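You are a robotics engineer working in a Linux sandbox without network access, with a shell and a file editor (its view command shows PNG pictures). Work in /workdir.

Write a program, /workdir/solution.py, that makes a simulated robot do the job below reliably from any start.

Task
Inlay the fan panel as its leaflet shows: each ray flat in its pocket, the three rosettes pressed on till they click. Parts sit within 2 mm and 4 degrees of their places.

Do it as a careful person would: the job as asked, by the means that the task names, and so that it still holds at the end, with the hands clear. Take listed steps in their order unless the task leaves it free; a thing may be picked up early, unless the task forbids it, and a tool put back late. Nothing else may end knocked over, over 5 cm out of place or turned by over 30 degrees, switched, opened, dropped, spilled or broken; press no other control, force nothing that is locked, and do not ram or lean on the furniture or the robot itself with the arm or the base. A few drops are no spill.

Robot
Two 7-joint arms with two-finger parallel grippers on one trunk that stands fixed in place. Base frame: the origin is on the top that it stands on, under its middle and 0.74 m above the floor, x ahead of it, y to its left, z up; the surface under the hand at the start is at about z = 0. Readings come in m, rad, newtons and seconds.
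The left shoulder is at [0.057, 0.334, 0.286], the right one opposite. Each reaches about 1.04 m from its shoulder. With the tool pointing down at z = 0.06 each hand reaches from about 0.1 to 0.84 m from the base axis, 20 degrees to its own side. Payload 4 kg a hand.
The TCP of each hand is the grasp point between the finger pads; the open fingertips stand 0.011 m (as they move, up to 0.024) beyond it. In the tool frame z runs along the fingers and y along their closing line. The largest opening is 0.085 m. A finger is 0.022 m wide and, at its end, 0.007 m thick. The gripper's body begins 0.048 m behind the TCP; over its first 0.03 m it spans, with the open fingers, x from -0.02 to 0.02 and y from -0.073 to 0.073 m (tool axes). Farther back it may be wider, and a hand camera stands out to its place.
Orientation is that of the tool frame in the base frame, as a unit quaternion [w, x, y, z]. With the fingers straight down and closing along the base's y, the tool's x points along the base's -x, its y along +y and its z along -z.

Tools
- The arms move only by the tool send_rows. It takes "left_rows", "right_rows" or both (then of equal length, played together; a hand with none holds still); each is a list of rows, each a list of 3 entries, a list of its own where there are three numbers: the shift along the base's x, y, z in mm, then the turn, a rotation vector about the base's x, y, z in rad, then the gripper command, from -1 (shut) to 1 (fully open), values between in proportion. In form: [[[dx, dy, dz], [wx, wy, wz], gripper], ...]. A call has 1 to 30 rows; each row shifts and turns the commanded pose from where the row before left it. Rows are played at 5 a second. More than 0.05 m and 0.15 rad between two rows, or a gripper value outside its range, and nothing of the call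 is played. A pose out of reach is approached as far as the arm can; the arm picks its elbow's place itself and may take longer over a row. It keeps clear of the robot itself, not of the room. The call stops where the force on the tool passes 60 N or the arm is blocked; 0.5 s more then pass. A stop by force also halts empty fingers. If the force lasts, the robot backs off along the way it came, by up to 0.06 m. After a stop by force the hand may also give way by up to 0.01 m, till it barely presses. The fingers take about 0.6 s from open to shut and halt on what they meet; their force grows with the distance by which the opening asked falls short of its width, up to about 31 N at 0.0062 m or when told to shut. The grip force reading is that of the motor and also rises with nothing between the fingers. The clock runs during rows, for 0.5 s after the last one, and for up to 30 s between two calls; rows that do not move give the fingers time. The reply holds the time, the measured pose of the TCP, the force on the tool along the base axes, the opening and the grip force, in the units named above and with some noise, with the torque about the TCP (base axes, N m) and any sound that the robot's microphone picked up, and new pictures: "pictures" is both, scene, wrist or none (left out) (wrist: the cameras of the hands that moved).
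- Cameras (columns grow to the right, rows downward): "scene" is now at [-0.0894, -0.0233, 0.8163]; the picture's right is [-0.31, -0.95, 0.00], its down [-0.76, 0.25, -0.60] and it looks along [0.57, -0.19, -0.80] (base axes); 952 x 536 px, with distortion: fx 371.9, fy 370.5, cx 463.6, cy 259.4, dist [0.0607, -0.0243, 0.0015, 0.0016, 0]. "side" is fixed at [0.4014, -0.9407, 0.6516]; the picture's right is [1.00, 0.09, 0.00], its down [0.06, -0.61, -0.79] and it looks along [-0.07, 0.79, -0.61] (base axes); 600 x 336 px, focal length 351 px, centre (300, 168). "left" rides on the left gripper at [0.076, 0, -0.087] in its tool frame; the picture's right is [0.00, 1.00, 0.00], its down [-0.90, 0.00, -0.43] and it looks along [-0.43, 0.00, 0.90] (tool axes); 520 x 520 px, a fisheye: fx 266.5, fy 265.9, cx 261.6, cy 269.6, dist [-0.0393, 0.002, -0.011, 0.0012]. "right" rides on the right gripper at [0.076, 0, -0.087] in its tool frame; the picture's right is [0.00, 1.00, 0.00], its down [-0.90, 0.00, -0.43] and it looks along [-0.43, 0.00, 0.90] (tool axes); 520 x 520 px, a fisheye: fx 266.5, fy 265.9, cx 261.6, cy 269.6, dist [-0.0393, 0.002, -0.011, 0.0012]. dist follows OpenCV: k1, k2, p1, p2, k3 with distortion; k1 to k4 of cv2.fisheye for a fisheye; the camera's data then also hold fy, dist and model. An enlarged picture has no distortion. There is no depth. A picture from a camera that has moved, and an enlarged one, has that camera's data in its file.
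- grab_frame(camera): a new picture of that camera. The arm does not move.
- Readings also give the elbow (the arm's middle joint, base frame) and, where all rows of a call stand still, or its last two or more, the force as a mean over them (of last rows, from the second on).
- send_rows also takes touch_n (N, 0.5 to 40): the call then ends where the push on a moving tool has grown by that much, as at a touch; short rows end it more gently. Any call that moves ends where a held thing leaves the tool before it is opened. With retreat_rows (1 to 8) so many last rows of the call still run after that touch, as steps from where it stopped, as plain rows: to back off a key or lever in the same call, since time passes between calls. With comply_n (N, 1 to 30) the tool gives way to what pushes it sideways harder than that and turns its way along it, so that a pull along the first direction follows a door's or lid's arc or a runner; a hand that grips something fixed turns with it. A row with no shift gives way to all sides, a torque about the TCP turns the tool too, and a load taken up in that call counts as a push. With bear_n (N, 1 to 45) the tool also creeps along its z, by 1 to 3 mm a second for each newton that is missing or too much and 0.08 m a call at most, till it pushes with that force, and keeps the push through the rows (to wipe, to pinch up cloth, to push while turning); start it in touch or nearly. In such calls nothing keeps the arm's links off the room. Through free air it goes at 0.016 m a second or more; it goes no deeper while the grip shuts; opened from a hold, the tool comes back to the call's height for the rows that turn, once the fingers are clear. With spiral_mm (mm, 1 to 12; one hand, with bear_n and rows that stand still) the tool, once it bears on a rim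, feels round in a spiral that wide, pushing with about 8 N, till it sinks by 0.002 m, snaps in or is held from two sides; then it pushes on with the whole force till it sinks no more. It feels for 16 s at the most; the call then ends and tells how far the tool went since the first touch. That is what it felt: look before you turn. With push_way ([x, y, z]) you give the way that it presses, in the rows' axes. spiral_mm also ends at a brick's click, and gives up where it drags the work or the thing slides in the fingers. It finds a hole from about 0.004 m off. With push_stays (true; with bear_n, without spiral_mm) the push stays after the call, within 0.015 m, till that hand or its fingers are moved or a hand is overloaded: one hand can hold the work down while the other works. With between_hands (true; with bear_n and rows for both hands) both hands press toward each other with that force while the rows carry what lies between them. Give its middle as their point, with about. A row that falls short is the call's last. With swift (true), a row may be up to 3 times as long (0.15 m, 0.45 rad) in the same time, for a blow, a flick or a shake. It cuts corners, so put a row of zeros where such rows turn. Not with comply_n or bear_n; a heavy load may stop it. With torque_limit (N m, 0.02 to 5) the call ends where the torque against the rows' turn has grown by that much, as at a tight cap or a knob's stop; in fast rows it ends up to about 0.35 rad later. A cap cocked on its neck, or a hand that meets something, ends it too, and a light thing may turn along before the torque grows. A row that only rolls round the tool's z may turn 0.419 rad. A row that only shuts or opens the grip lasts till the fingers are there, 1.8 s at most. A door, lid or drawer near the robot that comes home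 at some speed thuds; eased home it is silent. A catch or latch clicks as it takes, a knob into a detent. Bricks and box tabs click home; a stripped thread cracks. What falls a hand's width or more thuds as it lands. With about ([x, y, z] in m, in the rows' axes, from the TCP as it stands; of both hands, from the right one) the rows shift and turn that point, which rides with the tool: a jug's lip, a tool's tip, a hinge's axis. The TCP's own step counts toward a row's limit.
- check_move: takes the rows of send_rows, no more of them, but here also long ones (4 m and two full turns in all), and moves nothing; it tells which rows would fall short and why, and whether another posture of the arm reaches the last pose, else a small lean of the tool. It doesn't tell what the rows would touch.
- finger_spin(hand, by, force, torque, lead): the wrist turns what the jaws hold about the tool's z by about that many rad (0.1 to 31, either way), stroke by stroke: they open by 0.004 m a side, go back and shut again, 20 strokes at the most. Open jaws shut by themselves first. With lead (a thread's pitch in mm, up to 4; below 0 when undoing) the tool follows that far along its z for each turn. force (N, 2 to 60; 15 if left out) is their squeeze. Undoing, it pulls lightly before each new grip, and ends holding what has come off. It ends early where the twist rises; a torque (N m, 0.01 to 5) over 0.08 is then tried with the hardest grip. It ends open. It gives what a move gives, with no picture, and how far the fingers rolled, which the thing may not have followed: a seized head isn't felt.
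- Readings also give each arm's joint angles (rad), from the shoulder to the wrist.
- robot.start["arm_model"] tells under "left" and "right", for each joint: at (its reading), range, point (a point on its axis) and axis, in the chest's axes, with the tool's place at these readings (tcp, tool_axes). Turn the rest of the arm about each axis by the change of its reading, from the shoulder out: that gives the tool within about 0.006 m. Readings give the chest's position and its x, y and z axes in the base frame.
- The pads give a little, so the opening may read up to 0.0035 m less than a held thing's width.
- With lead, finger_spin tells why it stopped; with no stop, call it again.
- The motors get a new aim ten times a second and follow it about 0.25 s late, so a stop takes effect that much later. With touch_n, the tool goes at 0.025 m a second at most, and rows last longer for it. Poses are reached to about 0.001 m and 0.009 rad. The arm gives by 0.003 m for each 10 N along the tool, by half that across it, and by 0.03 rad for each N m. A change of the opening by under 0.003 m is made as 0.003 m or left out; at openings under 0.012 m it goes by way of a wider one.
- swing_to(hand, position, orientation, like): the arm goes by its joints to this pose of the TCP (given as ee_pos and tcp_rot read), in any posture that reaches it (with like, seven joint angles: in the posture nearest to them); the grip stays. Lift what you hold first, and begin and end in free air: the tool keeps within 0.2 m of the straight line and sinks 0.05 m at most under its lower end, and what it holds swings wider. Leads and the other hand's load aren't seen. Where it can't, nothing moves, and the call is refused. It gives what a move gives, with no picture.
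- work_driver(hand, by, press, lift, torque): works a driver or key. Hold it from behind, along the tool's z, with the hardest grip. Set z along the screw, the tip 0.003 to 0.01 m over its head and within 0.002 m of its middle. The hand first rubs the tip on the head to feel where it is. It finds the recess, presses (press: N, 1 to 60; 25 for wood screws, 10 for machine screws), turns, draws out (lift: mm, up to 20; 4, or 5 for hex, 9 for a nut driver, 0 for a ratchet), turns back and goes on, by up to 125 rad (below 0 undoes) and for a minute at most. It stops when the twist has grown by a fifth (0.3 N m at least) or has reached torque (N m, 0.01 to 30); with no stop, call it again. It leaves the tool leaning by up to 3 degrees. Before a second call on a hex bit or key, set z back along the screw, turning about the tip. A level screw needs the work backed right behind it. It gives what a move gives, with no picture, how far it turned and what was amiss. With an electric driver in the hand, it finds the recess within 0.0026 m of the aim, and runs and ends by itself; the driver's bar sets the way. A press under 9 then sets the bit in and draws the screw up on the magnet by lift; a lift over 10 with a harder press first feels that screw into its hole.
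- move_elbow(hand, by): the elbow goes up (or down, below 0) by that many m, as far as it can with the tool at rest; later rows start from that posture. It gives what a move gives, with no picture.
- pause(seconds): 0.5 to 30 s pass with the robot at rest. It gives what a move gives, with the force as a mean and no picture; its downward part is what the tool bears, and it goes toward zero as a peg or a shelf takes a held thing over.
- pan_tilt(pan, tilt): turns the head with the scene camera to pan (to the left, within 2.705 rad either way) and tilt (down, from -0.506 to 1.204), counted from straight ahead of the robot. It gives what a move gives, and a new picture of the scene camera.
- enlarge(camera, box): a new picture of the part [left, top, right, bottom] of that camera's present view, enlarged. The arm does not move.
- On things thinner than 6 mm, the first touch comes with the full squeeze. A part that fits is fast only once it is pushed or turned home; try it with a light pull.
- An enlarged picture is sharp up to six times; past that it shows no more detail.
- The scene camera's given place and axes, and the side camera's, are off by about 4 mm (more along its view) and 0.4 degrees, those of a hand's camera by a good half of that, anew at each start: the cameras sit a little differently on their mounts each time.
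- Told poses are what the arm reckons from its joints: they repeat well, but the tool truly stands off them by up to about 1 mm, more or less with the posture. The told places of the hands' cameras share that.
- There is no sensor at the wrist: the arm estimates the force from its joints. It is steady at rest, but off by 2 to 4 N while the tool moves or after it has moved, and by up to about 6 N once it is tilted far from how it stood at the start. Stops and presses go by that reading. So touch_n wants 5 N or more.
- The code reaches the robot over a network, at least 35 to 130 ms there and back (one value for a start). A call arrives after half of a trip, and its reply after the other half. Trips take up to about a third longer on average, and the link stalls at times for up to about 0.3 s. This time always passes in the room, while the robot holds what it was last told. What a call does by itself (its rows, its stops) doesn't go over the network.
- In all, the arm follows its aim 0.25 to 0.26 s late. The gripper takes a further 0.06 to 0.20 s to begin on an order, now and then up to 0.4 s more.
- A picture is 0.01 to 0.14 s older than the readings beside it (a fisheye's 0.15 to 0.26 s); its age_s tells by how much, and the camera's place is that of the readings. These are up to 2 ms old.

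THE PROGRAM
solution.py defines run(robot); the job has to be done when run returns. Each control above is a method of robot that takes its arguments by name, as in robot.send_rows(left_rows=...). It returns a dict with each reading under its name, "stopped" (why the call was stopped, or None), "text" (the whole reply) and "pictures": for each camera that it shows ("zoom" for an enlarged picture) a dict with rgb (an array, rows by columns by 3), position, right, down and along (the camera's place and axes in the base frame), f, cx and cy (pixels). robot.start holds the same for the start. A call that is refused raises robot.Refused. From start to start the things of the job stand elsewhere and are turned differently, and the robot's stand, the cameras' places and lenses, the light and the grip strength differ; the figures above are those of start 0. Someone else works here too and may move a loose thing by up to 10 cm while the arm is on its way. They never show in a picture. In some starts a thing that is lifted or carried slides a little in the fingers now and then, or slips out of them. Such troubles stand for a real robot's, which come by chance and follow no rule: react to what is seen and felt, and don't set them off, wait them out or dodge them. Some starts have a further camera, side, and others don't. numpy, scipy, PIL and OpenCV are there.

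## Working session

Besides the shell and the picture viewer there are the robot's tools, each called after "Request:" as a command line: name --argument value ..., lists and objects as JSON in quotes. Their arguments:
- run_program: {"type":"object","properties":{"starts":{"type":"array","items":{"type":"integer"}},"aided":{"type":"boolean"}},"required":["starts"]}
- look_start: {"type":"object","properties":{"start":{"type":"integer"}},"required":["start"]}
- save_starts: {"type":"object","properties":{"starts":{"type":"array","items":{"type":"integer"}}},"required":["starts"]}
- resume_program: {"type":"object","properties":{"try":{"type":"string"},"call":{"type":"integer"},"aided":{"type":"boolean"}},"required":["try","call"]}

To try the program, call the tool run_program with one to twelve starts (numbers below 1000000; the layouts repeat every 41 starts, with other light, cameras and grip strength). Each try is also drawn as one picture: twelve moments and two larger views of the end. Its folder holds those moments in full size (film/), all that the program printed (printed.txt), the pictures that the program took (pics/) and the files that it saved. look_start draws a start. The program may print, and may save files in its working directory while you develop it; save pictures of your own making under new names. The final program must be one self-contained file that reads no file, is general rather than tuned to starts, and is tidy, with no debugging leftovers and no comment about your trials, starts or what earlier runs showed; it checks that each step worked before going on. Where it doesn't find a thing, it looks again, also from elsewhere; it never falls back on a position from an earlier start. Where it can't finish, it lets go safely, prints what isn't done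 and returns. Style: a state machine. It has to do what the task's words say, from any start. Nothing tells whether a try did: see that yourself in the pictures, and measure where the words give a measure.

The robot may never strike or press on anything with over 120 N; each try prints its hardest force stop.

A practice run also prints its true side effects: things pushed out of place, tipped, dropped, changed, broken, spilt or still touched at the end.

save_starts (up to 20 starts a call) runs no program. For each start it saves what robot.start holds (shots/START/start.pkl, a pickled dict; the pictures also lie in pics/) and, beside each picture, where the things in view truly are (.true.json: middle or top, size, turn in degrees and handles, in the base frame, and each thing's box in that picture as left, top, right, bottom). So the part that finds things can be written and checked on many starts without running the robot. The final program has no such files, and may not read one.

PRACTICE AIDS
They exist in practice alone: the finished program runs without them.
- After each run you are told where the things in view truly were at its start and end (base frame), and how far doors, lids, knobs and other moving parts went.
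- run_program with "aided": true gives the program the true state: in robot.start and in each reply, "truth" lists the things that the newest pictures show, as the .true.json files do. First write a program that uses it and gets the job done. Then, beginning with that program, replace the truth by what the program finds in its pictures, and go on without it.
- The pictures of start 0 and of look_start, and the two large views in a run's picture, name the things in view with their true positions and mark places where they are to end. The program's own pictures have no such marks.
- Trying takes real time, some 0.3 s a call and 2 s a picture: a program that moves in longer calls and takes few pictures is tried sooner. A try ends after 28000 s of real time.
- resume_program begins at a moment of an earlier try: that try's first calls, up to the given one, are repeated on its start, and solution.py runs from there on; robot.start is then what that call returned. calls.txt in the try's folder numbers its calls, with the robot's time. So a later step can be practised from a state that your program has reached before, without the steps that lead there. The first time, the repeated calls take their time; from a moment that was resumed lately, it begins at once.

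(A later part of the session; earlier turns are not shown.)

```bash
cd /workdir; sed -n 1,520p main.py
```

```text
"""Inlay the fan panel: nine rays into their pockets, then three rosettes onto their pegs.

Everything is found with the hand cameras, by fitting the known shapes to the edges in a picture.
A held part and the panel are measured from the same camera place, so that the errors of arm and
camera cancel where it counts. Lengths are in mm, angles in rad, poses are 4 x 4 matrices.
"""
from dataclasses import dataclass

import cv2
import numpy as np
from numpy.linalg import inv, norm
from scipy.optimize import least_squares
from scipy.spatial.transform import Rotation


# ------------------------------------------------------------------ geometry

def frame(shift=(0, 0, 0), turn=(0, 0, 0)):
    pose = np.eye(4)
    pose[:3, :3] = Rotation.from_rotvec(turn).as_matrix()
    pose[:3, 3] = shift
    return pose


def level(x=0, y=0, z=0, yaw=0):
    return frame((x, y, z), (0, 0, yaw))


def raised(pose, by):
    return level(z=by) @ pose


def put(pose, points):
    return np.asarray(points, float) @ pose[:3, :3].T + pose[:3, 3]


def turn_of(pose):
    return Rotation.from_matrix(pose[:3, :3]).as_rotvec()


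def yaw_of(pose):
    return np.arctan2(pose[1, 0], pose[0, 0])


def tilt_of(pose):
    return np.arccos(np.clip(pose[2, 2], -1, 1))


def wrap(angle, period=2 * np.pi):
    return (angle + period / 2) % period - period / 2


def gap(a, b):
    """Distance and angle between two poses."""
    between = inv(a) @ b
    return norm(between[:3, 3]), norm(turn_of(between))


def circle(x, y, radius, count=32):
    angles = np.arange(count) * 2 * np.pi / count
    return np.c_[x + radius * np.cos(angles), y + radius * np.sin(angles)]


def mirrored(half):
    """Anticlockwise outline from its lower half, given from the left end to the right end."""
    half = np.array(half, float)
    return np.vstack([half, half[-2:0:-1] * (1, -1)])


def inset(outline, by):
    side = np.roll(outline, -1, 0) - outline
    after = side[:, ::-1] * (-1, 1) / norm(side, axis=1, keepdims=True)
    before = np.roll(after, 1, 0)
    return outline + by * (after + before) / (1 + (after * before).sum(1, keepdims=True))


def layers(*rings):
    """Corners of a convex solid from its (outline, height) rings."""
    return np.vstack([np.c_[outline, np.full(len(outline), z)] for outline, z in rings])


def block(xs, ys, zs):
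    return np.array([(x, y, z) for x in np.linspace(*xs, 3) for y in np.linspace(*ys, 3) for z in zs])


def along_sides(corners, counts):
    """Points and directions along a closed line, so many on each of its sides."""
    sides = np.roll(corners, -1, 0) - corners
    index = np.repeat(np.arange(len(corners)), counts)
    share = (np.arange(len(index)) - (np.cumsum(counts) - counts)[index] + 0.5) / counts[index]
    return corners[index] + share[:, None] * sides[index], sides[index]


# ------------------------------------------------------------------ the kit

DOWN = np.diag([-1.0, 1.0, -1.0, 1.0])      # the tool pointing down, at no yaw
FINGER_REACH = 23.5                         # nearly shut fingertips, beyond the TCP
PART_HEIGHT = 23.0
BOARD_TOP, POCKET_FLOOR, PANEL_TOP, HUB_TOP, PEG_HEIGHT = 9.0, 20.0, 27.0, 32.0, 10.0


@dataclass(eq=False)
class Shape:
    """A part in its own frame, whose origin is the middle of its underside."""
    name: str
    outline: np.ndarray
    body: list              # convex solids
    handle: np.ndarray      # the ridge or boss that the fingers take
    width: float            # of the handle where it is taken
    shoulder: float         # the height down to which the fingertips may go
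    petals: int             # 1 for a ray

    def edges(self, view, pose):
        """Points on the silhouettes of body and handle, with directions, polarity and weight."""
        solids = self.body + [self.handle]
        covered = view.cover([put(pose, solid) for solid in solids])
        found = []
        for solid in solids:
            pixels = view.pixels(put(pose, solid))
            hull = cv2.convexHull(pixels.astype(np.float32), returnPoints=False)[:, 0]
            lengths = norm(np.roll(pixels[hull], -1, 0) - pixels[hull], axis=1)
            points, directions = along_sides(solid[hull], np.ceil(lengths / 5).astype(int).clip(0, 150))
            at, outward = view.across(pose, points, directions)
            outer = view.pick(covered, at + 2.5 * outward) == 0
            keep = points[:, 2] > self.shoulder + 3 if solid is self.handle else outer
            found.append(np.c_[points, directions, 0 * outer, np.where(outer, 1.0, 0.4)][keep])
        return np.vstack(found)

    def solids(self, pose):
        return [put(pose, solid) for solid in self.body + [self.handle]]

    def grips(self):
        """(lean in degrees, pose of the tool in the part's frame) for each way to take the handle."""
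        headings = (0, np.pi) if self.petals == 1 else np.arange(12) * np.pi / 6
        for heading in headings:
            for lean in (0, 5, -5, 10, -10, 15, -15, 20, -20, 26, -26):
                tool = level(yaw=heading) @ frame(turn=(0, np.radians(lean), 0)) @ DOWN
                along = 0 if self.petals > 1 else np.clip(18 + 50 * tool[0, 2], 18, 36)
                tip = (along, 0, self.shoulder + 8 * abs(np.sin(np.radians(lean))))
                yield lean, frame(tip) @ tool @ level(z=-FINGER_REACH)


def ray_shape():
    outline = mirrored([(-62.5, 0), (-57.95, -5.36), (36.35, -21.97), (54.6, -17.1), (62.5, 0)])
    plate = layers((inset(outline, 1.2), 0), (outline, 2), (outline, 10), (inset(outline, 1.6), 12))
    ridge = layers(*[(circle(x, 0, radius - less, 12), z) for x, radius in ((-21.5, 5.5), (38.2, 10.5))
                     for z, less in ((12, 0), (20.3, 0), (22, 0.4), (PART_HEIGHT, 3))])
    return Shape("ray", outline, [plate], ridge, width=20, shoulder=13.2, petals=1)


def rosette_shape(name, petals, radii, boss):
    angles = np.linspace(-1, 1, 9) * np.pi / petals
    radii = np.r_[radii[:0:-1], radii]
    rims = [np.c_[radii * np.cos(angles + turn), radii * np.sin(angles + turn)]
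            for turn in np.arange(petals) * 2 * np.pi / petals]
    wedges = [np.vstack([rim, np.roll(rim[[0, -1]], 1, 0) * -0.2]) for rim in rims]
    knob = layers(*[(circle(0, 0, boss * share), z)
                    for z, share in ((4.5, 1), (17.6, 1), (21, 0.72), (PART_HEIGHT, 0.35))])
    return Shape(name, np.vstack(rims), [layers((wedge, 0), (wedge, 4.5)) for wedge in wedges], knob,
                 width=2 * boss, shoulder=9.8, petals=petals)


RAY = ray_shape()
LARGE = rosette_shape("large rosette", 12, [47.1, 46.7, 45.5, 43.6, 41.5], 15.0)
SMALL = rosette_shape("small rosette", 8, [21.15, 20.95, 20.4, 19.6, 18.6], 9.6)

# The panel's frame has its origin on the table under the hub; the fan opens toward +y.
POCKET_ANGLES = np.radians(np.arange(10, 180, 20))
POCKET = mirrored([(36.44, 0), (41.38, -5.84), (136.11, -22.51), (154.61, -17.49), (162.8, 0)])
PANEL_OUTLINE = np.vstack([circle(0, 0, 176, 120)[:61], [(-184, 0), (-184, -52), (184, -52), (184, 0)]])
PANEL_MIDDLE = (0, 60, PANEL_TOP)


def panel_edges():
    lines = [(put(level(yaw=angle), layers((POCKET, PANEL_TOP))), -1) for angle in POCKET_ANGLES]
    lines += [(layers((PANEL_OUTLINE, PANEL_TOP)), 0), (layers((circle(0, 0, 30, 48), HUB_TOP)), 0)]
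    found = []
    for corners, polarity in lines:
        lengths = norm(np.roll(corners, -1, 0) - corners, axis=1)
        points, directions = along_sides(corners, np.ceil(lengths / 3).astype(int))
        found.append(np.c_[points, directions, np.tile((polarity, 1), (len(points), 1))])
    return np.vstack(found)


PANEL_EDGES = panel_edges()


@dataclass(eq=False)
class Place:
    """Where a part belongs, in the panel's frame."""
    name: str
    step: int               # in the leaflet
    shape: Shape
    wood: str
    pose: np.ndarray
    filled: bool = False
    attempts: int = 0

    def poses(self, panel):
        """The poses of the part at home, one for each petal that may point along the panel."""
        petals = self.shape.petals
        return [panel @ self.pose @ level(yaw=2 * np.pi * k / petals) for k in range(petals)]

    def miss(self, panel, pose):
        """How far a part at this pose is from home: sideways, upward, and its angle."""
        home = min(self.poses(panel), key=lambda home: gap(home, pose)[1])
        off = inv(home) @ pose
        return norm(off[:2, 3]), off[2, 3], norm(turn_of(off))


def leaflet_places():
    woods = "walnut lime cherry lime walnut lime cherry lime walnut".split()
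    steps = {"walnut": 2, "cherry": 3, "lime": 4}
    places = [Place(f"{wood} ray in pocket {k + 1}", steps[wood], RAY, wood,
                    level(yaw=angle) @ level(99.7, 0, POCKET_FLOOR))
              for k, (wood, angle) in enumerate(zip(woods, POCKET_ANGLES))]
    places.append(Place("large rosette", 5, LARGE, "cherry", level(0, 0, HUB_TOP)))
    places += [Place(f"{side} small rosette", 6, SMALL, "walnut", level(x, -27, PANEL_TOP))
               for side, x in (("right", 158), ("left", -158))]
    return places


@dataclass(eq=False)
class Part:
    shape: Shape
    wood: str
    pose: np.ndarray
    support: float = 0.0    # the share of its outline that the picture bore out


# ------------------------------------------------------------------ seeing

# Tones (log green, log red/green, log green/blue), counted from that of the oak panel.
TONES = {"walnut": (-0.55, 0.06, -0.22), "cherry": (-0.3, 0.28, 0.08), "lime": (0.33, -0.11, -0.17),
         "oak": (-0.1, 0.0, 0.0), "shaded oak": (-0.7, 0.05, 0.08), "table": (-0.2, -0.41, -0.28),
         "board": (-0.05, -0.28, -0.5), "paper": (0.5, -0.17, -0.36), "grey": (-1.0, -0.19, -0.39),
         "yellow": (0.1, 0.0, 0.7)}
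TONE_SPREAD = (0.35, 0.06, 0.1)
OPPONENT = np.array([[0.3, 0.5, 0.2], [1.2, -1.2, 0], [0.5, 0.5, -1.0]], np.float32)
CELL = 2.0                                  # mm for each cell of a view from above


def tones(rgb):
    logs = np.log(np.asarray(rgb, np.float32) + 4)
    return np.stack([logs[..., 1], logs[..., 0] - logs[..., 1], logs[..., 1] - logs[..., 2]], -1)


def likeness(rgb, oak):
    """For each material, how likely it is that the colours show it."""
    seen = tones(rgb) - oak
    misfit = np.array([(((seen - tone) / TONE_SPREAD) ** 2).sum(-1) for tone in TONES.values()])
    weights = np.exp((misfit.min(0) - misfit) / 2)
    return dict(zip(TONES, (weights / weights.sum(0)).astype(np.float32)))


def camera_pose(picture):
    axes = np.array([picture["right"], picture["down"], picture["along"]], float).T
    return frame(1000 * np.array(picture["position"]), Rotation.from_matrix(axes).as_rotvec())


def project(lens, points):
    """Pixels of points that are given in the camera's frame."""
    flat = points[..., :2] / np.maximum(points[..., 2:], 1.0)
    if lens.get("model") == "fisheye":
        radius = np.maximum(norm(flat, axis=-1, keepdims=True), 1e-9)
        angle = np.arctan(radius).clip(0, 1.25)
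        flat = flat / radius * angle * np.polyval([*lens["dist"][::-1], 1], angle ** 2)
    return flat * (lens["f"], lens.get("fy", lens["f"])) + (lens["cx"], lens["cy"])


def gripper_solids(tool, opening):
    """Blocks that hold the fingers and their links at this opening."""
    half = opening / 2
    tip = 24 - 52.5 * (1 - np.sqrt(1 - ((half - 4.8) / 57.15) ** 2))
    blocks = [block((-12, 12), (half - 1, half + 8), (tip - 40, tip + 1)),
              block((-9, 9), (half, half + 15), (tip - 40, tip - 3)),
              block((-15, 15), (half - 1, half + 22), (tip - 52, tip - 32)),
              block((-21, 21), (min(half, 14), half / 2 + 52), (-75, tip - 47))]
    blocks += [corners * (1, -1, 1) for corners in blocks] + [block((-30, 38), (-45, 45), (-90, -55))]
    return [put(tool, corners) for corners in blocks]


class View:
    """A picture of a hand camera, with what is known to stand in the way masked out."""

    def __init__(self, picture, hand):
        self.lens = picture
        self.rgb = np.ascontiguousarray(picture["rgb"])
        self.told = camera_pose(picture)
        self.pose = self.told @ hand.camera_error
        self.inverse = inv(self.pose)
        self.colours = cv2.GaussianBlur(self.rgb.astype(np.float32) @ OPPONENT.T, (0, 0), 0.8)
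        height, width = self.rgb.shape[:2]
        self.clear = np.zeros((height, width), np.uint8)
        self.clear[4:-4, 4:-4] = 1
        if picture.get("model") == "fisheye":
            rows, columns = np.ogrid[:height, :width]
            self.clear[np.hypot(columns - picture["cx"], rows - picture["cy"]) > 0.93 * picture["f"]] = 0
        self.hide(gripper_solids(hand.pose, hand.opening))

    def pixels(self, points):
        return project(self.lens, put(self.inverse, points))

    def pick(self, image, pixels):
        """The image's values at these pixels; 0 outside of it."""
        height, width = image.shape[:2]
        columns, rows = np.rint(pixels).astype(int).T
        inside = (columns >= 0) & (columns < width) & (rows >= 0) & (rows < height)
        return image[rows.clip(0, height - 1), columns.clip(0, width - 1)] * inside

    def cover(self, solids):
        mask = np.zeros_like(self.clear)
        for solid in solids:
            hull = cv2.convexHull(np.rint(self.pixels(solid).clip(-4000, 4000) * 4).astype(np.int32))
            cv2.fillConvexPoly(mask, hull, 1, shift=2)
        return mask

    def hide(self, solids, margin=3):
        grown = cv2.dilate(self.cover(solids), np.ones((2 * margin + 1,) * 2, np.uint8))
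        self.clear[grown > 0] = 0

    def across(self, pose, points, directions):
        """Where points of a line appear, and the line's normal there."""
        at = self.pixels(put(pose, points))
        step = directions / norm(directions, axis=1, keepdims=True) * 0.05
        tangent = self.pixels(put(pose, points + step)) - at
        return at, tangent[:, ::-1] * (1, -1) / (norm(tangent, axis=1, keepdims=True) + 1e-12)

    def seek(self, at, normal, polarity, reach):
        """Offset and strength of the best edge along each normal; polarity is its step in brightness."""
        offsets = np.arange(-reach - 1, reach + 1.01, 0.5)
        tangent = normal[:, ::-1] * (-1, 1)
        grid = (at[:, None, None] + offsets[:, None, None] * normal[:, None, None]
                + np.arange(-2, 3)[:, None] * tangent[:, None, None]).reshape(len(at), -1, 2)
        profile = cv2.remap(self.colours, grid.astype(np.float32), None, cv2.INTER_CUBIC,
                            borderMode=cv2.BORDER_REPLICATE).reshape(len(at), -1, 5, 3).mean(2)
        slope, offsets = profile[:, 2:] - profile[:, :-2], offsets[1:-1]
        size = np.where(polarity[:, None] == 0, norm(slope, axis=2), (slope[..., 0] * polarity[:, None]).clip(0))
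        before, peak, after = size[:, :-2], size[:, 1:-1], size[:, 2:]
        merit = peak * (peak > before) * (peak >= after) * np.exp(-0.5 * (offsets[1:-1] / reach) ** 2)
        best = np.arange(len(at)), merit.argmax(1)
        fine = 0.25 * (before - after)[best] / np.minimum((before - 2 * peak + after)[best], -1e-6)
        return offsets[1:-1][best[1]] + fine.clip(-0.5, 0.5), merit[best]

    def from_above(self, z):
        """The picture laid on the level z: colours, where they count, and each cell's place."""
        span = np.arange(-1.1, 1.1, CELL / (self.pose[2, 3] - z)) * (self.pose[2, 3] - z)
        xs, ys = np.meshgrid(span + self.pose[0, 3], span + self.pose[1, 3])
        places = np.stack([xs, ys, np.full_like(xs, z)], -1)
        grid = self.pixels(places).astype(np.float32)
        rgb = cv2.remap(cv2.GaussianBlur(self.rgb, (0, 0), 0.7), grid, None, cv2.INTER_LINEAR)
        return rgb, cv2.remap(self.clear, grid, None, cv2.INTER_NEAREST).astype(np.float32), places


def fit(view, edges, start, spread, reaches):
    """Move a pose till its edges lie on the picture's, held to the start by the spread of each axis.

    Gives the pose and the share of the visible outline that has an edge under it.
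    """
    pose, support = start, 0.0
    prior = np.diag(1 / np.square(spread, dtype=float))
    for reach in reaches:
        samples = edges(view, pose)
        at, normal = view.across(pose, samples[:, :3], samples[:, 3:6])
        seen = view.pick(view.clear, at) > 0
        if seen.sum() < 25:
            return start, 0.0
        samples, at, normal = samples[seen], at[seen], normal[seen]
        offset, strength = view.seek(at, normal, samples[:, 6], reach)
        slopes = np.stack([((view.pixels(put(pose @ frame(nudge[:3], nudge[3:]), samples[:, :3])) - at)
                            * normal).sum(1) / 1e-4 for nudge in 1e-4 * np.eye(6)], 1)
        drift = inv(start) @ pose
        pull = prior @ np.r_[drift[:3, 3], turn_of(drift)]
        step = np.zeros(6)
        for scale in np.maximum(reach * np.array([1, 0.5, 0.3, 0.2, 0.2]), 0.4):
            weight = samples[:, 7] * np.minimum(strength / 8, 1) / (1 + ((offset - slopes @ step) / scale) ** 2)
            weighted = slopes.T * weight / max(1.0, scale) ** 2
            step = np.linalg.solve(weighted @ slopes + prior, weighted @ offset - pull)
        pose = pose @ frame(step[:3], step[3:])
        hits = (np.abs(offset - slopes @ step) < 0.9) & (strength > 2.5)
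        support = np.average(hits, weights=samples[:, 7] ** 3)
    return pose, support


def matches(mask, valid, outline, angles, cell, border):
    """For each cell, how well the outline set there encloses the mask, and at which of the angles."""
    half = int((norm(outline, axis=1).max() + border) / cell) + 2
    best, turned = np.full(mask.shape, -1, np.float32), np.zeros(mask.shape)
    for angle in angles:
        corners = put(level(yaw=angle), layers((outline, 0)))[:, :2] / cell + half
        inside = cv2.fillPoly(np.zeros((2 * half + 1,) * 2, np.uint8), [np.rint(corners * 8).astype(np.int32)],
                              1, shift=3)
        distance = cv2.distanceTransform(1 - inside, cv2.DIST_L2, 3) * cell
        score = 0
        for sign, area in ((1, inside > 0), (-1, (distance > cell) & (distance <= border))):
            kernel = area.astype(np.float32) / area.sum()
            seen, hit = (cv2.filter2D(image, -1, kernel, borderType=cv2.BORDER_CONSTANT)
                         for image in (valid, mask * valid))
            score = score + sign * hit / np.maximum(seen, 0.85 if sign > 0 else 0.3)
        turned[score > best] = angle
        best = np.maximum(best, score)
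    return best, turned


def fit_panel(view, guess, reaches=(6, 4, 2, 2), spread=(20, 20, 1.5, 0.004, 0.004, 0.1)):
    """The panel's pose near the guess, or None."""
    pose, support = fit(view, lambda *_: PANEL_EDGES, guess, spread, reaches)
    return pose if support > 0.6 else None


def find_panel(view):
    """The panel's pose wherever it lies in the view, or None."""
    rgb, valid, places = (image[::2, ::2] for image in view.from_above(PANEL_TOP))
    warmth = tones(rgb)[..., 1:].sum(-1)
    wooden = np.clip((warmth - np.percentile(warmth[valid > 0], 15) - 0.2) / 0.15, 0, 1).astype(np.float32)
    score, turned = matches(wooden, np.ascontiguousarray(valid), PANEL_OUTLINE - PANEL_MIDDLE[:2],
                            np.radians(np.arange(0, 360, 4)), 2 * CELL, 16)
    cell = np.unravel_index(score.argmax(), score.shape)
    guess = level(*places[cell], turned[cell]) @ frame(np.negative(PANEL_MIDDLE))
    return fit_panel(view, guess, (10, 8, 6, 4, 2, 2), (20, 20, 5, 0.01, 0.01, 0.1))


def find_leaflet(views, oak):
    """The middle of the leaflet's foot, a wide edge with paper behind it and none before, or None."""
    best = 0.45, None
    kernel = np.zeros((int(LEAFLET_WIDTH / CELL) | 1, 25), np.float32)
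    kernel[:, 14:] = 1 / kernel[:, 14:].size
    for view in views:
        rgb, valid, places = view.from_above(0)
        paper = likeness(rgb, oak)["paper"] * valid
        behind, before = (cv2.filter2D(paper, -1, side, borderType=cv2.BORDER_CONSTANT)
                          for side in (kernel, kernel[:, ::-1].copy()))
        score = behind - before
        cell = np.unravel_index(score.argmax(), score.shape)
        if score[cell] > best[0]:
            best = score[cell], places[cell]
    return best[1]


def wood_at(view, shape, pose, oak):
    """The material that the view shows on a part at this pose."""
    spots = np.vstack([layers((shape.outline * share, 10)) for share in (0.2, 0.35, 0.5, 0.65, 0.8)])
    pixels = view.pixels(put(pose, spots))
    columns, rows = np.rint(pixels[view.pick(view.clear, pixels) > 0]).astype(int).T
    if len(rows) < 5:
        return None
    odds = likeness(np.median(view.rgb[rows, columns], 0), oak)
    return max(odds, key=odds.get)


def on_panel(panel, point, margin=0.0):
    x, y, _ = put(inv(panel), point)
    return cv2.pointPolygonTest(PANEL_OUTLINE.astype(np.float32), (x, y), True) > -margin


def find_parts(view, kinds, oak, panel):
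    """The parts of these (shape, wood) kinds that a wide view shows."""
    rgb, valid, places = view.from_above(BOARD_TOP + 11)
    masks, parts = likeness(rgb, oak), []
    for shape, wood in kinds:
        angles = np.arange(0, 2 * np.pi, np.radians(6)) if shape is RAY else np.arange(4) * np.pi / 2 / shape.petals
        score, turned = matches(masks[wood], valid, shape.outline, angles, CELL, 10)
        for _ in range(8):
            cell = np.unravel_index(score.argmax(), score.shape)
            if score[cell] < 0.4:
                break
            middle, eye = places[cell], view.pose[:3, 3]
            ground = PANEL_TOP if on_panel(panel, middle) else BOARD_TOP
            middle = middle + (eye - middle) * (ground - BOARD_TOP) / (eye[2] - middle[2])
            guess = level(*middle[:2], ground, turned[cell])
            pose, support = fit(view, shape.edges, guess, (10, 10, 4, 0.15, 0.1, 0.2), (6, 4, 3, 2, 2))
            if support > 0.55 and wood_at(view, shape, pose, oak) == wood:
                parts.append(Part(shape, wood, pose, support))
            score[norm(places - places[cell], axis=-1) < 28] = -1
    return parts


def fit_part(view, shape, guess, spread, edges=None):
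    """Pose and support of a part near the guess in a close view; other tilts are tried if need be."""
    edges = edges or shape.edges
    scale = view.lens["f"] / put(view.inverse, guess[:3, 3])[2]
    reaches = [*np.rint(np.clip(scale * np.array([5, 3.5, 2, 1.2]), 3, 36)), 3, 2, 2]
    best = max((fit(view, edges, guess, spread, reaches[first:]) for first in (0, 3)), key=lambda tried: tried[1])
    for turn in ((0.35, 0, 0), (-0.35, 0, 0), (0, 0.15, 0), (0, -0.15, 0), (0, 0, 0.15), (0, 0, -0.15)):
        if best[1] > 0.85:
            break
        start = guess @ frame((0, 0, 8), turn) @ level(z=-8)
        best = max(best, fit(view, edges, start, spread, reaches), key=lambda tried: tried[1])
    return best


# ------------------------------------------------------------------ moving

WRIST = (0, 0, -310)                        # the wrist's centre in the tool's frame
WRIST_RANGE = (252, 718)                    # its distances from the shoulder that the elbow allows
LANE_X = 330.0                              # out of the shoulders' dead zones, short of the leaflet
LEAFLET_WIDTH, LEAFLET_HEIGHT, LEAFLET_DEPTH, LEAFLET_SLOPE = 420.0, 265.0, 195.0, 0.6
COLUMNS = np.array([(15, 0, 58, 130), (60, 330, 52, 330), (60, -330, 52, 330)])     # x, y, radius, height
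HAND_BALLS = np.array([(0, 0, 5, 22), (0, 35, -45, 30), (0, -35, -45, 30), (76, 0, -90, 28),
                       (-58, 0, -100, 28), (45, 0, -155, 50), (0, 0, -150, 48), (0, 0, -230, 48),
                       (0, 0, -310, 58)], float)


def clearance(tools, leaflet, load=None):
    """The least room between a hand at these poses, with its load, and the leaflet, wall and robot."""
    balls = HAND_BALLS if load is None else np.vstack([HAND_BALLS, np.c_[load, np.full(len(load), 5)]])
    x, y, z = np.concatenate([put(tool, balls[:, :3]) for tool in tools]).T
    rooms = [np.maximum(np.hypot(x - cx, y - cy) - radius, z - height) for cx, cy, radius, height in COLUMNS]
    if leaflet is not None:
        face = (leaflet[0] + LEAFLET_SLOPE * z - x) / np.hypot(1, LEAFLET_SLOPE)
        rooms.append(np.max([face, np.abs(y - leaflet[1]) - LEAFLET_WIDTH / 2, z - LEAFLET_HEIGHT], 0))
        rooms.append(leaflet[0] + LEAFLET_DEPTH - x)
    return (np.min(rooms, 0) - np.tile(balls[:, 3], len(tools))).min()


class Hand:
    """One arm with its gripper and camera."""

    def __init__(self, robot, name):
        self.robot, self.name = robot, name
```

```bash
cd /workdir; kill -- -$(cat /tmp/bash_jobs.1000/b425206f2a38/pid); sed -n 520,1100p main.py
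```

```text
        self.robot, self.name = robot, name
        self.side = 1 if name == "left" else -1
        self.shoulder = np.array([60.0, 330.0 * self.side, 286.0])
        self.camera_error = np.eye(4)
        self.oak = None
        self.parked = False
        self.grip = 1.0
        self.yaw = 0.0
        self.read(robot.start)
        self.lens = robot.start["pictures"].get(name) or robot.grab_frame(camera=name)["pictures"][name]
        self.mount = inv(self.pose) @ camera_pose(self.lens)

    def read(self, reply):
        self.reply = reply
        w, x, y, z = reply[f"{self.name}_tcp_rot"]
        self.pose = frame(1000 * np.array(reply[f"{self.name}_ee_pos"]), Rotation.from_quat((x, y, z, w)).as_rotvec())
        self.opening = 1000 * reply[f"{self.name}_grip_width"]
        self.yaw += wrap(self.split(self.pose)[1] - self.yaw)

    @staticmethod
    def split(pose):
        """A tool pose as its lean from straight down (a rotation vector) and its yaw."""
        axis = np.cross((0, 0, -1), pose[:3, 2])
        lean = axis / max(norm(axis), 1e-12) * np.arccos(np.clip(-pose[2, 2], -1, 1))
        return lean, yaw_of(frame(turn=-lean) @ pose @ DOWN)

    def winding(self, pose):
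        """The yaw by which to reach a pose, and how far that winds the wrist from mid-range."""
        x, y, _ = put(pose, WRIST) - self.shoulder
        middle = np.arctan2(y, x) + 2.7 * self.side
        wound = wrap(self.split(pose)[1] - middle)
        return middle + wound, abs(wound)

    def reaches(self, pose):
        return WRIST_RANGE[0] < norm(put(pose, WRIST) - self.shoulder) < WRIST_RANGE[1]

    def path(self, start, yaw, goals, step, swing=0.13):
        """Poses from the start through the goals, no more than step and swing apart, and the last yaw."""
        poses = []
        for goal in goals:
            (lean, _), (goal_lean, goal_yaw) = self.split(start), self.split(goal)
            turn = wrap(goal_yaw - yaw)
            if abs(turn) > 0.35:
                turn = self.winding(goal)[0] - yaw
            shift = goal[:3, 3] - start[:3, 3]
            count = int(max(norm(shift) / step, (abs(turn) + norm(goal_lean - lean)) / swing)) + 1
            poses += [frame(start[:3, 3] + share * shift, lean + share * (goal_lean - lean))
                      @ level(yaw=yaw + share * turn) @ DOWN for share in np.arange(1, count + 1) / count]
            start, yaw = goal, yaw + turn
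        return poses, yaw

    def route(self, start, yaw, goal, leaflet, load=None):
        """Goals that lead to a pose: straight, or by way of the free lane where that has more room."""
        def in_lane(pose):
            return level(x=LANE_X - pose[0, 3]) @ pose

        def merit(goals):
            poses = self.path(start, yaw, goals, 30, 0.25)[0]
            return min(clearance(poses, leaflet, load), 20) - 10 * sum(not self.reaches(pose) for pose in poses)

        return max(([goal], [in_lane(start), goal], [in_lane(goal), goal], [in_lane(start), in_lane(goal), goal]),
                   key=lambda goals: merit(goals) - len(goals))

    def rows(self, poses):
        return [[(after[:3, 3] - before[:3, 3]).tolist(), turn_of(after @ inv(before)).tolist(), self.grip]
                for before, after in zip([self.pose] + poses, poses)]

    def can_follow(self, goals):
        rows = self.rows(self.path(self.pose, self.yaw, goals, 400, 0.8)[0])
        try:
            return "fall short" not in self.robot.check_move(**{f"{self.name}_rows": rows})["text"]
        except self.robot.Refused:
            return False

    def send(self, rows, **options):
        self.parked = False
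        self.read(self.robot.send_rows(**{f"{self.name}_rows": rows}, **options))
        return self.reply["stopped"] is None

    def still(self, count):
        return [[[0, 0, 0], [0, 0, 0], self.grip]] * count

    def move(self, *goals, step=35, **options):
        """Go through the goals and come to rest; tells whether the hand arrived."""
        poses = self.path(self.pose, self.yaw, goals, step)[0]
        while poses:
            leg, poses = poses[:22], poses[22:]
            going = self.send(self.rows(leg) + self.still(0 if poses else 1), **options)
            distance, angle = gap(self.pose, leg[-1])
            if not going or distance > 6 or angle > 0.05:
                return False
        return True

    def open_to(self, opening):
        self.grip = float(np.clip(opening / 42.5 - 1, -1, 1))
        self.send(self.still(3))

    def wide_view(self):
        reply = self.robot.grab_frame(camera=self.name)
        self.read(reply)
        return View(reply["pictures"][self.name], self)

    def close_view(self, shape, pose, margin):
        """An enlarged view of a part at this pose."""
        rim = shape.outline * (1 + margin / norm(shape.outline, axis=1, keepdims=True))
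        points = put(pose, layers((rim, 0), (rim * 0.8, PART_HEIGHT)))
        pixels = project(self.lens, put(inv(self.pose @ self.mount @ self.camera_error), points))
        size = np.array(self.lens["rgb"].shape[1::-1])
        low = np.clip(pixels.min(0), 0, size - 60)
        high = np.clip(pixels.max(0), low + 50, size - 1)
        reply = self.robot.enlarge(camera=self.name, box=[int(value) for value in (*low, *high)])
        self.read(reply)
        return View(reply["pictures"]["zoom"], self)


def calibrate(sightings):
    """The camera's error on its mount, and the panel's pose, from (told camera pose, panel in camera) pairs.

    The third value is the largest disagreement that is left between the sightings.
    """
    marks = layers((circle(0, 60, 110, 6), PANEL_TOP))
    first = sightings[0][0] @ sightings[0][1]

    def unpack(values):
        return frame(values[:3], values[3:6]), level(*values[6:8], 0, values[8])

    def misfit(values):
        error, panel = unpack(values)
        return np.concatenate([(put(told @ error @ seen, marks) - put(panel, marks)).ravel()
                               for told, seen in sightings] + [values[:6] * (0.1, 0.1, 0.1, 40, 40, 40)])

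    solved = least_squares(misfit, np.r_[np.zeros(6), first[:2, 3], yaw_of(first)], x_scale="jac")
    return *unpack(solved.x), np.abs(solved.fun[:-6]).max()


# ------------------------------------------------------------------ the job

HOVER = 45.0                                # over a grip, for looking
CARRY_Z = 62.0                              # a carried part's underside clears all that is inlaid
LOOK_Z, PARK_Z = 240.0, 300.0
MOST_ATTEMPTS, MOST_STEPS = 7, 600
LYING = (15, 15, 6, 0.3, 0.2, 0.3)          # how far a fit may move a part that lies loose
HELD = (6, 6, 4, 0.15, 0.15, 0.15)          # and one between the fingers


class Stuck(Exception):
    """The job can't go on."""


@dataclass(eq=False)
class Plan:
    hand: Hand
    part: Part
    place: Place
    grip: np.ndarray        # the tool in the part's frame
    petal: int              # which of the place's poses the part is to take
    cost: float

    @property
    def pick(self):
        return self.part.pose @ self.grip

    def home(self, panel):
        return self.place.poses(panel)[self.petal]


class Job:
    """The state machine: each state is a method that returns the next one, or None at the end."""

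    def __init__(self, robot):
        self.robot = robot
        self.hands = [Hand(robot, "right"), Hand(robot, "left")]
        self.places = leaflet_places()
        self.panel = None
        self.leaflet = None
        self.loose = []
        self.plan = None
        self.holding = False
        self.searches = 0

    def run(self):
        state = self.find_panel
        try:
            for _ in range(MOST_STEPS):
                state = state()
                if state is None:
                    break
        except (Stuck, self.robot.Refused) as reason:
            print(f"Stopping: {reason}")
        self.let_go()
        missing = [place.name for place in self.places if not place.filled]
        print("Not done: " + ", ".join(missing) if missing else "The fan panel is inlaid.")

    # ---- helpers

    def travel(self, hand, goal, load=None):
        """Bring a hand to a pose, never lower on the way than at the higher end."""
        top = max(hand.pose[2, 3], goal[2, 3]) if load is not None else max(min(hand.pose[2, 3], 130), goal[2, 3], 105)
        return hand.move(*self.way(hand, hand.pose, hand.yaw, goal, min(top, 130), load))

    def way(self, hand, start, yaw, goal, floor, load=None):
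        """Goals from a start to a pose that cross the table with the TCP at the floor's height or over."""
        distance, angle = gap(start, goal)
        if distance < 25 and angle < 0.3:
            return [goal]
        up, over = (raised(pose, max(floor - pose[2, 3], 0)) for pose in (start, goal))
        goals = [up] + hand.route(up, yaw, over, self.leaflet, load) + [goal]
        return [pose for before, pose in zip([start] + goals, goals) if max(gap(before, pose)) > 0.01]

    def look_pose(self, hand, x, y, z=LOOK_Z, yaw=0.0):
        """A pose from which the hand's camera looks down on (x, y), or as near to that as it reaches."""
        pose = level(x, y, z, yaw) @ level(x=10) @ DOWN
        for _ in range(40):
            if hand.reaches(pose):
                break
            outward = (put(pose, WRIST) - hand.shoulder) * (1, 1, 0)
            pose = frame(outward / norm(outward) * (10 if norm(outward) < 400 else -10)) @ pose
        return pose

    def park(self, hand):
        if not hand.parked:
            self.travel(hand, level(380, 520 * hand.side, PARK_Z, np.clip(hand.yaw * hand.side, 1, 4) * hand.side) @ DOWN)
            hand.parked = True

    def make_way_for(self, hand):
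        for other in self.hands:
            if other is not hand:
                self.park(other)

    def panel_view(self, hand, extra=()):
        """A wide view in which the inlaid parts, and these further solids, are masked out."""
        view = hand.wide_view()
        view.hide([solid for place in self.places if place.filled
                   for solid in place.shape.solids(self.panel @ place.pose)] + list(extra), margin=2)
        return view

    def sight_panel(self, hand, extra=()):
        """Measure the panel anew from where the hand is; tells whether it was about where it had been."""
        panel = fit_panel(self.panel_view(hand, extra), level(*self.panel[:2, 3], 0, yaw_of(self.panel)))
        if panel is not None:
            self.panel = panel
        return panel is not None

    def search_panel(self, hands):
        """Look for the panel from one place after another."""
        for hand in hands:
            spots = [None] + [(x, y * hand.side) for y in (50, 220) for x in (330, 450)]
            for spot in spots:
                if spot is not None:
                    self.make_way_for(hand)
                    self.travel(hand, self.look_pose(hand, *spot, PARK_Z, 0.4 * hand.side))
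                panel = find_panel(hand.wide_view())
                if panel is not None:
                    self.panel = panel
                    return
        raise Stuck("the panel is not to be seen")

    def wanted(self):
        """The empty places of the leaflet's present step."""
        empty = [place for place in self.places if not place.filled]
        return [place for place in empty if place.step == min(other.step for other in empty)]

    def note_parts(self, hand):
        """Add what the hand's camera shows now to the loose parts."""
        kinds = {(place.shape, place.wood): None for place in self.places if not place.filled}
        for part in find_parts(hand.wide_view(), kinds, hand.oak, self.panel):
            middle = part.pose[:3, 3]
            if any(place.filled and place.shape is part.shape and place.miss(self.panel, part.pose)[0] < 15
                   for place in self.places):
                continue
            same = [other for other in self.loose if norm(other.pose[:2, 3] - middle[:2]) < 22]
            if all(part.support > other.support for other in same):
                self.loose = [other for other in self.loose if other not in same] + [part]

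    def strain(self, hand, pose, load=None):
        """The cost of a tool pose low over the work: infinite out of reach, high in a tight spot."""
        if not (hand.reaches(pose) and hand.reaches(raised(pose, HOVER))):
            return np.inf
        room = clearance([pose], self.leaflet, load)
        return 30 * max(hand.winding(pose)[1] - 2.3, 0) ** 2 + 1.5 * max(15 - room, 0)

    def plans(self, parts, places):
        """The ways to bring one of the parts to one of the places, the easiest first."""
        plans = []
        for hand in self.hands:
            for part in parts:
                across = hand.side * (part.pose[1, 3] - put(self.panel, PANEL_MIDDLE)[1]) < -150
                for lean, grip in part.shape.grips():
                    pick = part.pose @ grip
                    cost = self.strain(hand, pick) + abs(lean) + 0.5 * max(-lean, 0) + 7 * across
                    cost += 2 * (part.shape is RAY and grip[0, 0] > 0) + 0.3 * abs(hand.winding(pick)[0] - hand.yaw)
                    for place in places if cost < 60 else ():
                        for petal, home in enumerate(place.poses(self.panel)):
                            turn = abs(hand.winding(home @ grip)[0] - hand.winding(pick)[0])
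                            total = cost + self.strain(hand, home @ grip) + turn
                            if total < 80:
                                plans.append(Plan(hand, part, place, grip, petal, total))
        return sorted(plans, key=lambda plan: plan.cost)

    def first_workable(self, plans):
        """The first plan whose whole way the arm can follow, or None."""
        refused = []
        for plan in plans:
            hand = plan.hand
            if any(other.hand is hand and gap(other.pick, plan.pick)[1] < 0.05 and other.part is plan.part
                   and gap(other.home(self.panel), plan.home(self.panel))[1] < 1.2 for other in refused):
                continue
            self.make_way_for(hand)
            goals = self.way(hand, hand.pose, hand.yaw, raised(plan.pick, HOVER), 105) + [plan.pick]
            yaw = hand.path(hand.pose, hand.yaw, goals, 400, 0.8)[1]
            end = plan.home(self.panel) @ plan.grip
            goals += self.way(hand, plan.pick, yaw, end, CARRY_Z + plan.grip[2, 3], self.load(plan))
            if hand.can_follow(goals):
                return plan
            refused.append(plan)
            if len(refused) == 30:
                break
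        return None

    @staticmethod
    def load(plan):
        """The held part's outline in the tool's frame."""
        return put(inv(plan.grip), layers((plan.part.shape.outline, 5)))

    def sight_held(self):
        """Measure how the part sits in the fingers; tells whether it is still there."""
        plan = self.plan
        hand, shape = plan.hand, plan.part.shape
        if hand.opening < 8:
            return False
        view = hand.close_view(shape, hand.pose @ inv(plan.grip), 7)
        pose, support = fit_part(view, shape, hand.pose @ inv(plan.grip), HELD)
        if support > 0.55:
            plan.grip = inv(pose) @ hand.pose
        return support > 0.55

    def release(self):
        """Open the fingers just clear of the handle and rise."""
        hand = self.plan.hand
        hand.open_to(max(hand.opening, self.plan.part.shape.width) + 7)
        self.holding = False
        hand.move(raised(hand.pose, 16), raised(hand.pose, HOVER), step=12)

    def set_down(self):
        """Put the held part down on whatever is under it."""
        hand = self.plan.hand
        underside = (hand.pose @ inv(self.plan.grip))[2, 3]
        hand.move(raised(hand.pose, -max(underside, 0)), step=4, touch_n=6)
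        self.plan.part.pose = hand.pose @ inv(self.plan.grip)
        self.release()

    def let_go(self):
        if self.holding:
            self.set_down()
        for hand in self.hands:
            self.park(hand)

    # ---- states

    def find_panel(self):
        self.search_panel(self.hands)
        return self.calibrate_cameras

    def calibrate_cameras(self):
        """Each hand sights the panel from three sides, which tells how its camera sits on its mount."""
        for hand in self.hands:
            self.make_way_for(hand)
            for _ in range(3):
                x, y, _ = put(self.panel, PANEL_MIDDLE)
                views, sightings = [], []
                for aside, z, yaw in ((0, LOOK_Z, 0.4), (110, 170, 1.6), (0, LOOK_Z, 3.1)):
                    self.travel(hand, self.look_pose(hand, x, y + aside * hand.side, z, yaw * hand.side))
                    views.append(hand.wide_view())
                    panel = fit_panel(views[-1], self.panel, (8, 6, 4, 2, 2), (20, 20, 8, 0.02, 0.02, 0.1))
                    if panel is None:
                        self.search_panel([hand])
                        break
                    sightings.append((views[-1].told, views[-1].inverse @ panel))
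                else:
                    error, panel, misfit = calibrate(sightings)
                    if misfit < 1.5:
                        break
            else:
                raise Stuck(f"the {hand.name} camera's views of the panel disagree")
            hand.camera_error, self.panel = error, panel
            spots = views[0].pixels(put(panel, layers((inset(PANEL_OUTLINE[:61], 7)[2:-2], PANEL_TOP))))
            columns, rows = np.rint(spots[views[0].pick(views[0].clear, spots) > 0]).astype(int).T
            hand.oak = np.median(tones(views[0].rgb[rows, columns]), 0)
            if self.leaflet is None:
                self.leaflet = find_leaflet(views, hand.oak)
        return self.survey

    def survey(self):
        """Look over both sides of the panel, and over the panel itself if that is not enough."""
        self.searches += 1
        if self.searches > 4:
            raise Stuck(f"no part for the {self.wanted()[0].name} is in sight and in reach")
        self.loose = []
        _, middle, _ = put(self.panel, PANEL_MIDDLE)
        for hand in sorted(self.hands, key=lambda hand: hand.parked):
            self.make_way_for(hand)
            hand.open_to(85)
            spots = [(300, 360), (460, 360)]
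            if self.searches > 1:
                spots = [(330, 60), (470, 130), (480, 440), (300, 480), (250, 250)]
            for x, aside in spots:
                yaw = hand.side * (0.3 if self.searches < 3 else 1.2 * (self.searches - 2))
                self.travel(hand, self.look_pose(hand, x, middle + aside * hand.side, yaw=yaw))
                self.note_parts(hand)
        return self.choose

    def choose(self):
        """Pick the part, place, hand and grip for the next move of the leaflet's present step."""
        places = self.wanted()
        if not places:
            return None
        parts = [part for part in self.loose if (part.shape, part.wood) == (places[0].shape, places[0].wood)]
        self.plan = self.first_workable(self.plans(parts, places))
        if self.plan is None:
            return self.survey
        self.plan.place.attempts += 1
        if self.plan.place.attempts > MOST_ATTEMPTS:
            raise Stuck(f"the {self.plan.place.name} won't go home")
        return self.approach

    def approach(self):
        """Hover over the part and measure it, till hand and part agree."""
        for _ in range(4):
            plan = self.plan
            hand, part = plan.hand, plan.part
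            hand.grip = (part.shape.width + 18) / 42.5 - 1
            if not self.travel(hand, raised(plan.pick, HOVER)):
                return self.choose
            view = hand.close_view(part.shape, part.pose, 14)
            pose, support = fit_part(view, part.shape, part.pose, LYING)
            if support < 0.6 or wood_at(view, part.shape, pose, hand.oak) != part.wood:
                return self.look_around
            distance, angle = gap(part.pose, pose)
            part.pose = pose
            if distance < 6 and angle < 0.09 and hand.can_follow([plan.pick]):
                return self.grasp
            self.plan = self.first_workable(self.plans([part], [plan.place]))
            if self.plan is None:
                self.loose.remove(part)
                return self.choose
        return self.choose

    def look_around(self):
        """The part is not where it was thought to be: look over that neighbourhood again."""
        hand, part = self.plan.hand, self.plan.part
        x, y = part.pose[:2, 3]
        self.loose = [other for other in self.loose if other is not part]
        hand.grip = 1.0
        self.travel(hand, self.look_pose(hand, x, y, yaw=hand.yaw))
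        self.note_parts(hand)
        return self.choose

    def grasp(self):
        plan = self.plan
        hand, shape = plan.hand, plan.part.shape
        hand.move(raised(plan.pick, 15), step=15)
        hand.move(plan.pick, step=5, touch_n=8)
        if gap(hand.pose, plan.pick)[0] < 3:
            hand.open_to(0)
            self.holding = True
            if abs(hand.opening - shape.width) < 4 and self.sight_held():
                return self.carry
        self.release()
        return self.approach

    def carry(self):
        """Bring the part over its place."""
        plan = self.plan
        hand, home = plan.hand, plan.home(self.panel)
        goal = raised(home, CARRY_Z - home[2, 3]) @ plan.grip
        arrived = self.travel(hand, goal, self.load(plan))
        if not self.sight_held():
            return self.lost
        if not arrived:
            self.set_down()
            return self.choose
        return self.align

    def lost(self):
        """The part has left the fingers, or can't be made out in them."""
        hand = self.plan.hand
        self.plan.part.pose = hand.pose @ inv(self.plan.grip)
        if hand.opening > 8:
            self.set_down()
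        self.holding = False
        return self.look_around

    def align(self):
        """Lower the part to just over its place, measuring both from there, till they line up."""
        plan = self.plan
        hand, shape = plan.hand, plan.part.shape
        height = 13 if shape is RAY else PEG_HEIGHT + 4
        for _ in range(6):
            if not self.sight_panel(hand, shape.solids(hand.pose @ inv(plan.grip))):
                return self.refind_panel
            goal = raised(plan.home(self.panel), height) @ plan.grip
            distance, angle = gap(hand.pose, goal)
            if distance < 1.5 and angle < 0.015:
                return self.lay_in if shape is RAY else self.press_on
            if norm((goal - hand.pose)[:2, 3]) > 3 or angle > 0.04:
                hand.move(raised(goal, max(hand.pose[2, 3] - goal[2, 3], 12)), step=15)
            hand.move(goal, step=12)
            if not self.sight_held():
                return self.lost
        return self.carry

    def refind_panel(self):
        hand = self.plan.hand
        hand.move(raised(hand.pose, 100))
        self.search_panel([hand])
        return self.carry

    def lay_in(self):
        """Lower the ray onto the floor of its pocket."""
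        plan = self.plan
        hand, goal = plan.hand, plan.home(self.panel) @ plan.grip
        hand.move(raised(goal, 9), step=4)
        hand.move(raised(goal, -0.5), step=3, touch_n=8)
        if hand.pose[2, 3] - goal[2, 3] > 3:
            hand.move(raised(hand.pose, 20), step=10)
            return self.retry
        self.release()
        return self.check

    def press_on(self):
        """Set the rosette on its peg and press till it clicks."""
        plan = self.plan
        hand, goal = plan.hand, plan.home(self.panel) @ plan.grip
        hand.move(raised(goal, PEG_HEIGHT + 1.5), step=3)
        hand.move(goal, step=3, touch_n=8)
        hand.send(hand.still(8), bear_n=30, push_way=[0, 0, -1])
        print(hand.reply["text"])
        self.release()
        return self.check

    def retry(self):
        self.plan.place.attempts += 1
        if self.plan.place.attempts > MOST_ATTEMPTS:
            raise Stuck(f"the {self.plan.place.name} won't go home")
        return self.align if self.sight_held() else self.lost

    def check(self):
        """See whether the part that was let go sits in its place."""
        plan = self.plan
        hand, part, place = plan.hand, plan.part, plan.place
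        home = plan.home(self.panel)
        self.sight_panel(hand, part.shape.solids(home))

        def proud_edges(view, pose):
            samples = part.shape.edges(view, pose)
            return samples[put(pose, samples[:, :3])[:, 2] > PANEL_TOP + 1] if part.shape is RAY else samples

        view = hand.close_view(part.shape, home, 8)
        part.pose, support = fit_part(view, part.shape, plan.home(self.panel), HELD, proud_edges)
        sideways, upward, angle = place.miss(self.panel, part.pose)
        print(f"{place.name}: {sideways:.1f} mm aside, {upward:.1f} mm up, {np.degrees(angle):.1f} degrees off")
        if support < 0.55:
            return self.look_around
        if sideways < 1.6 and upward < 1.6 and angle < np.radians(3):
            place.filled = True
            self.loose.remove(part)
            self.searches = 0
        return self.choose


def run(robot):
    Job(robot).run()
```

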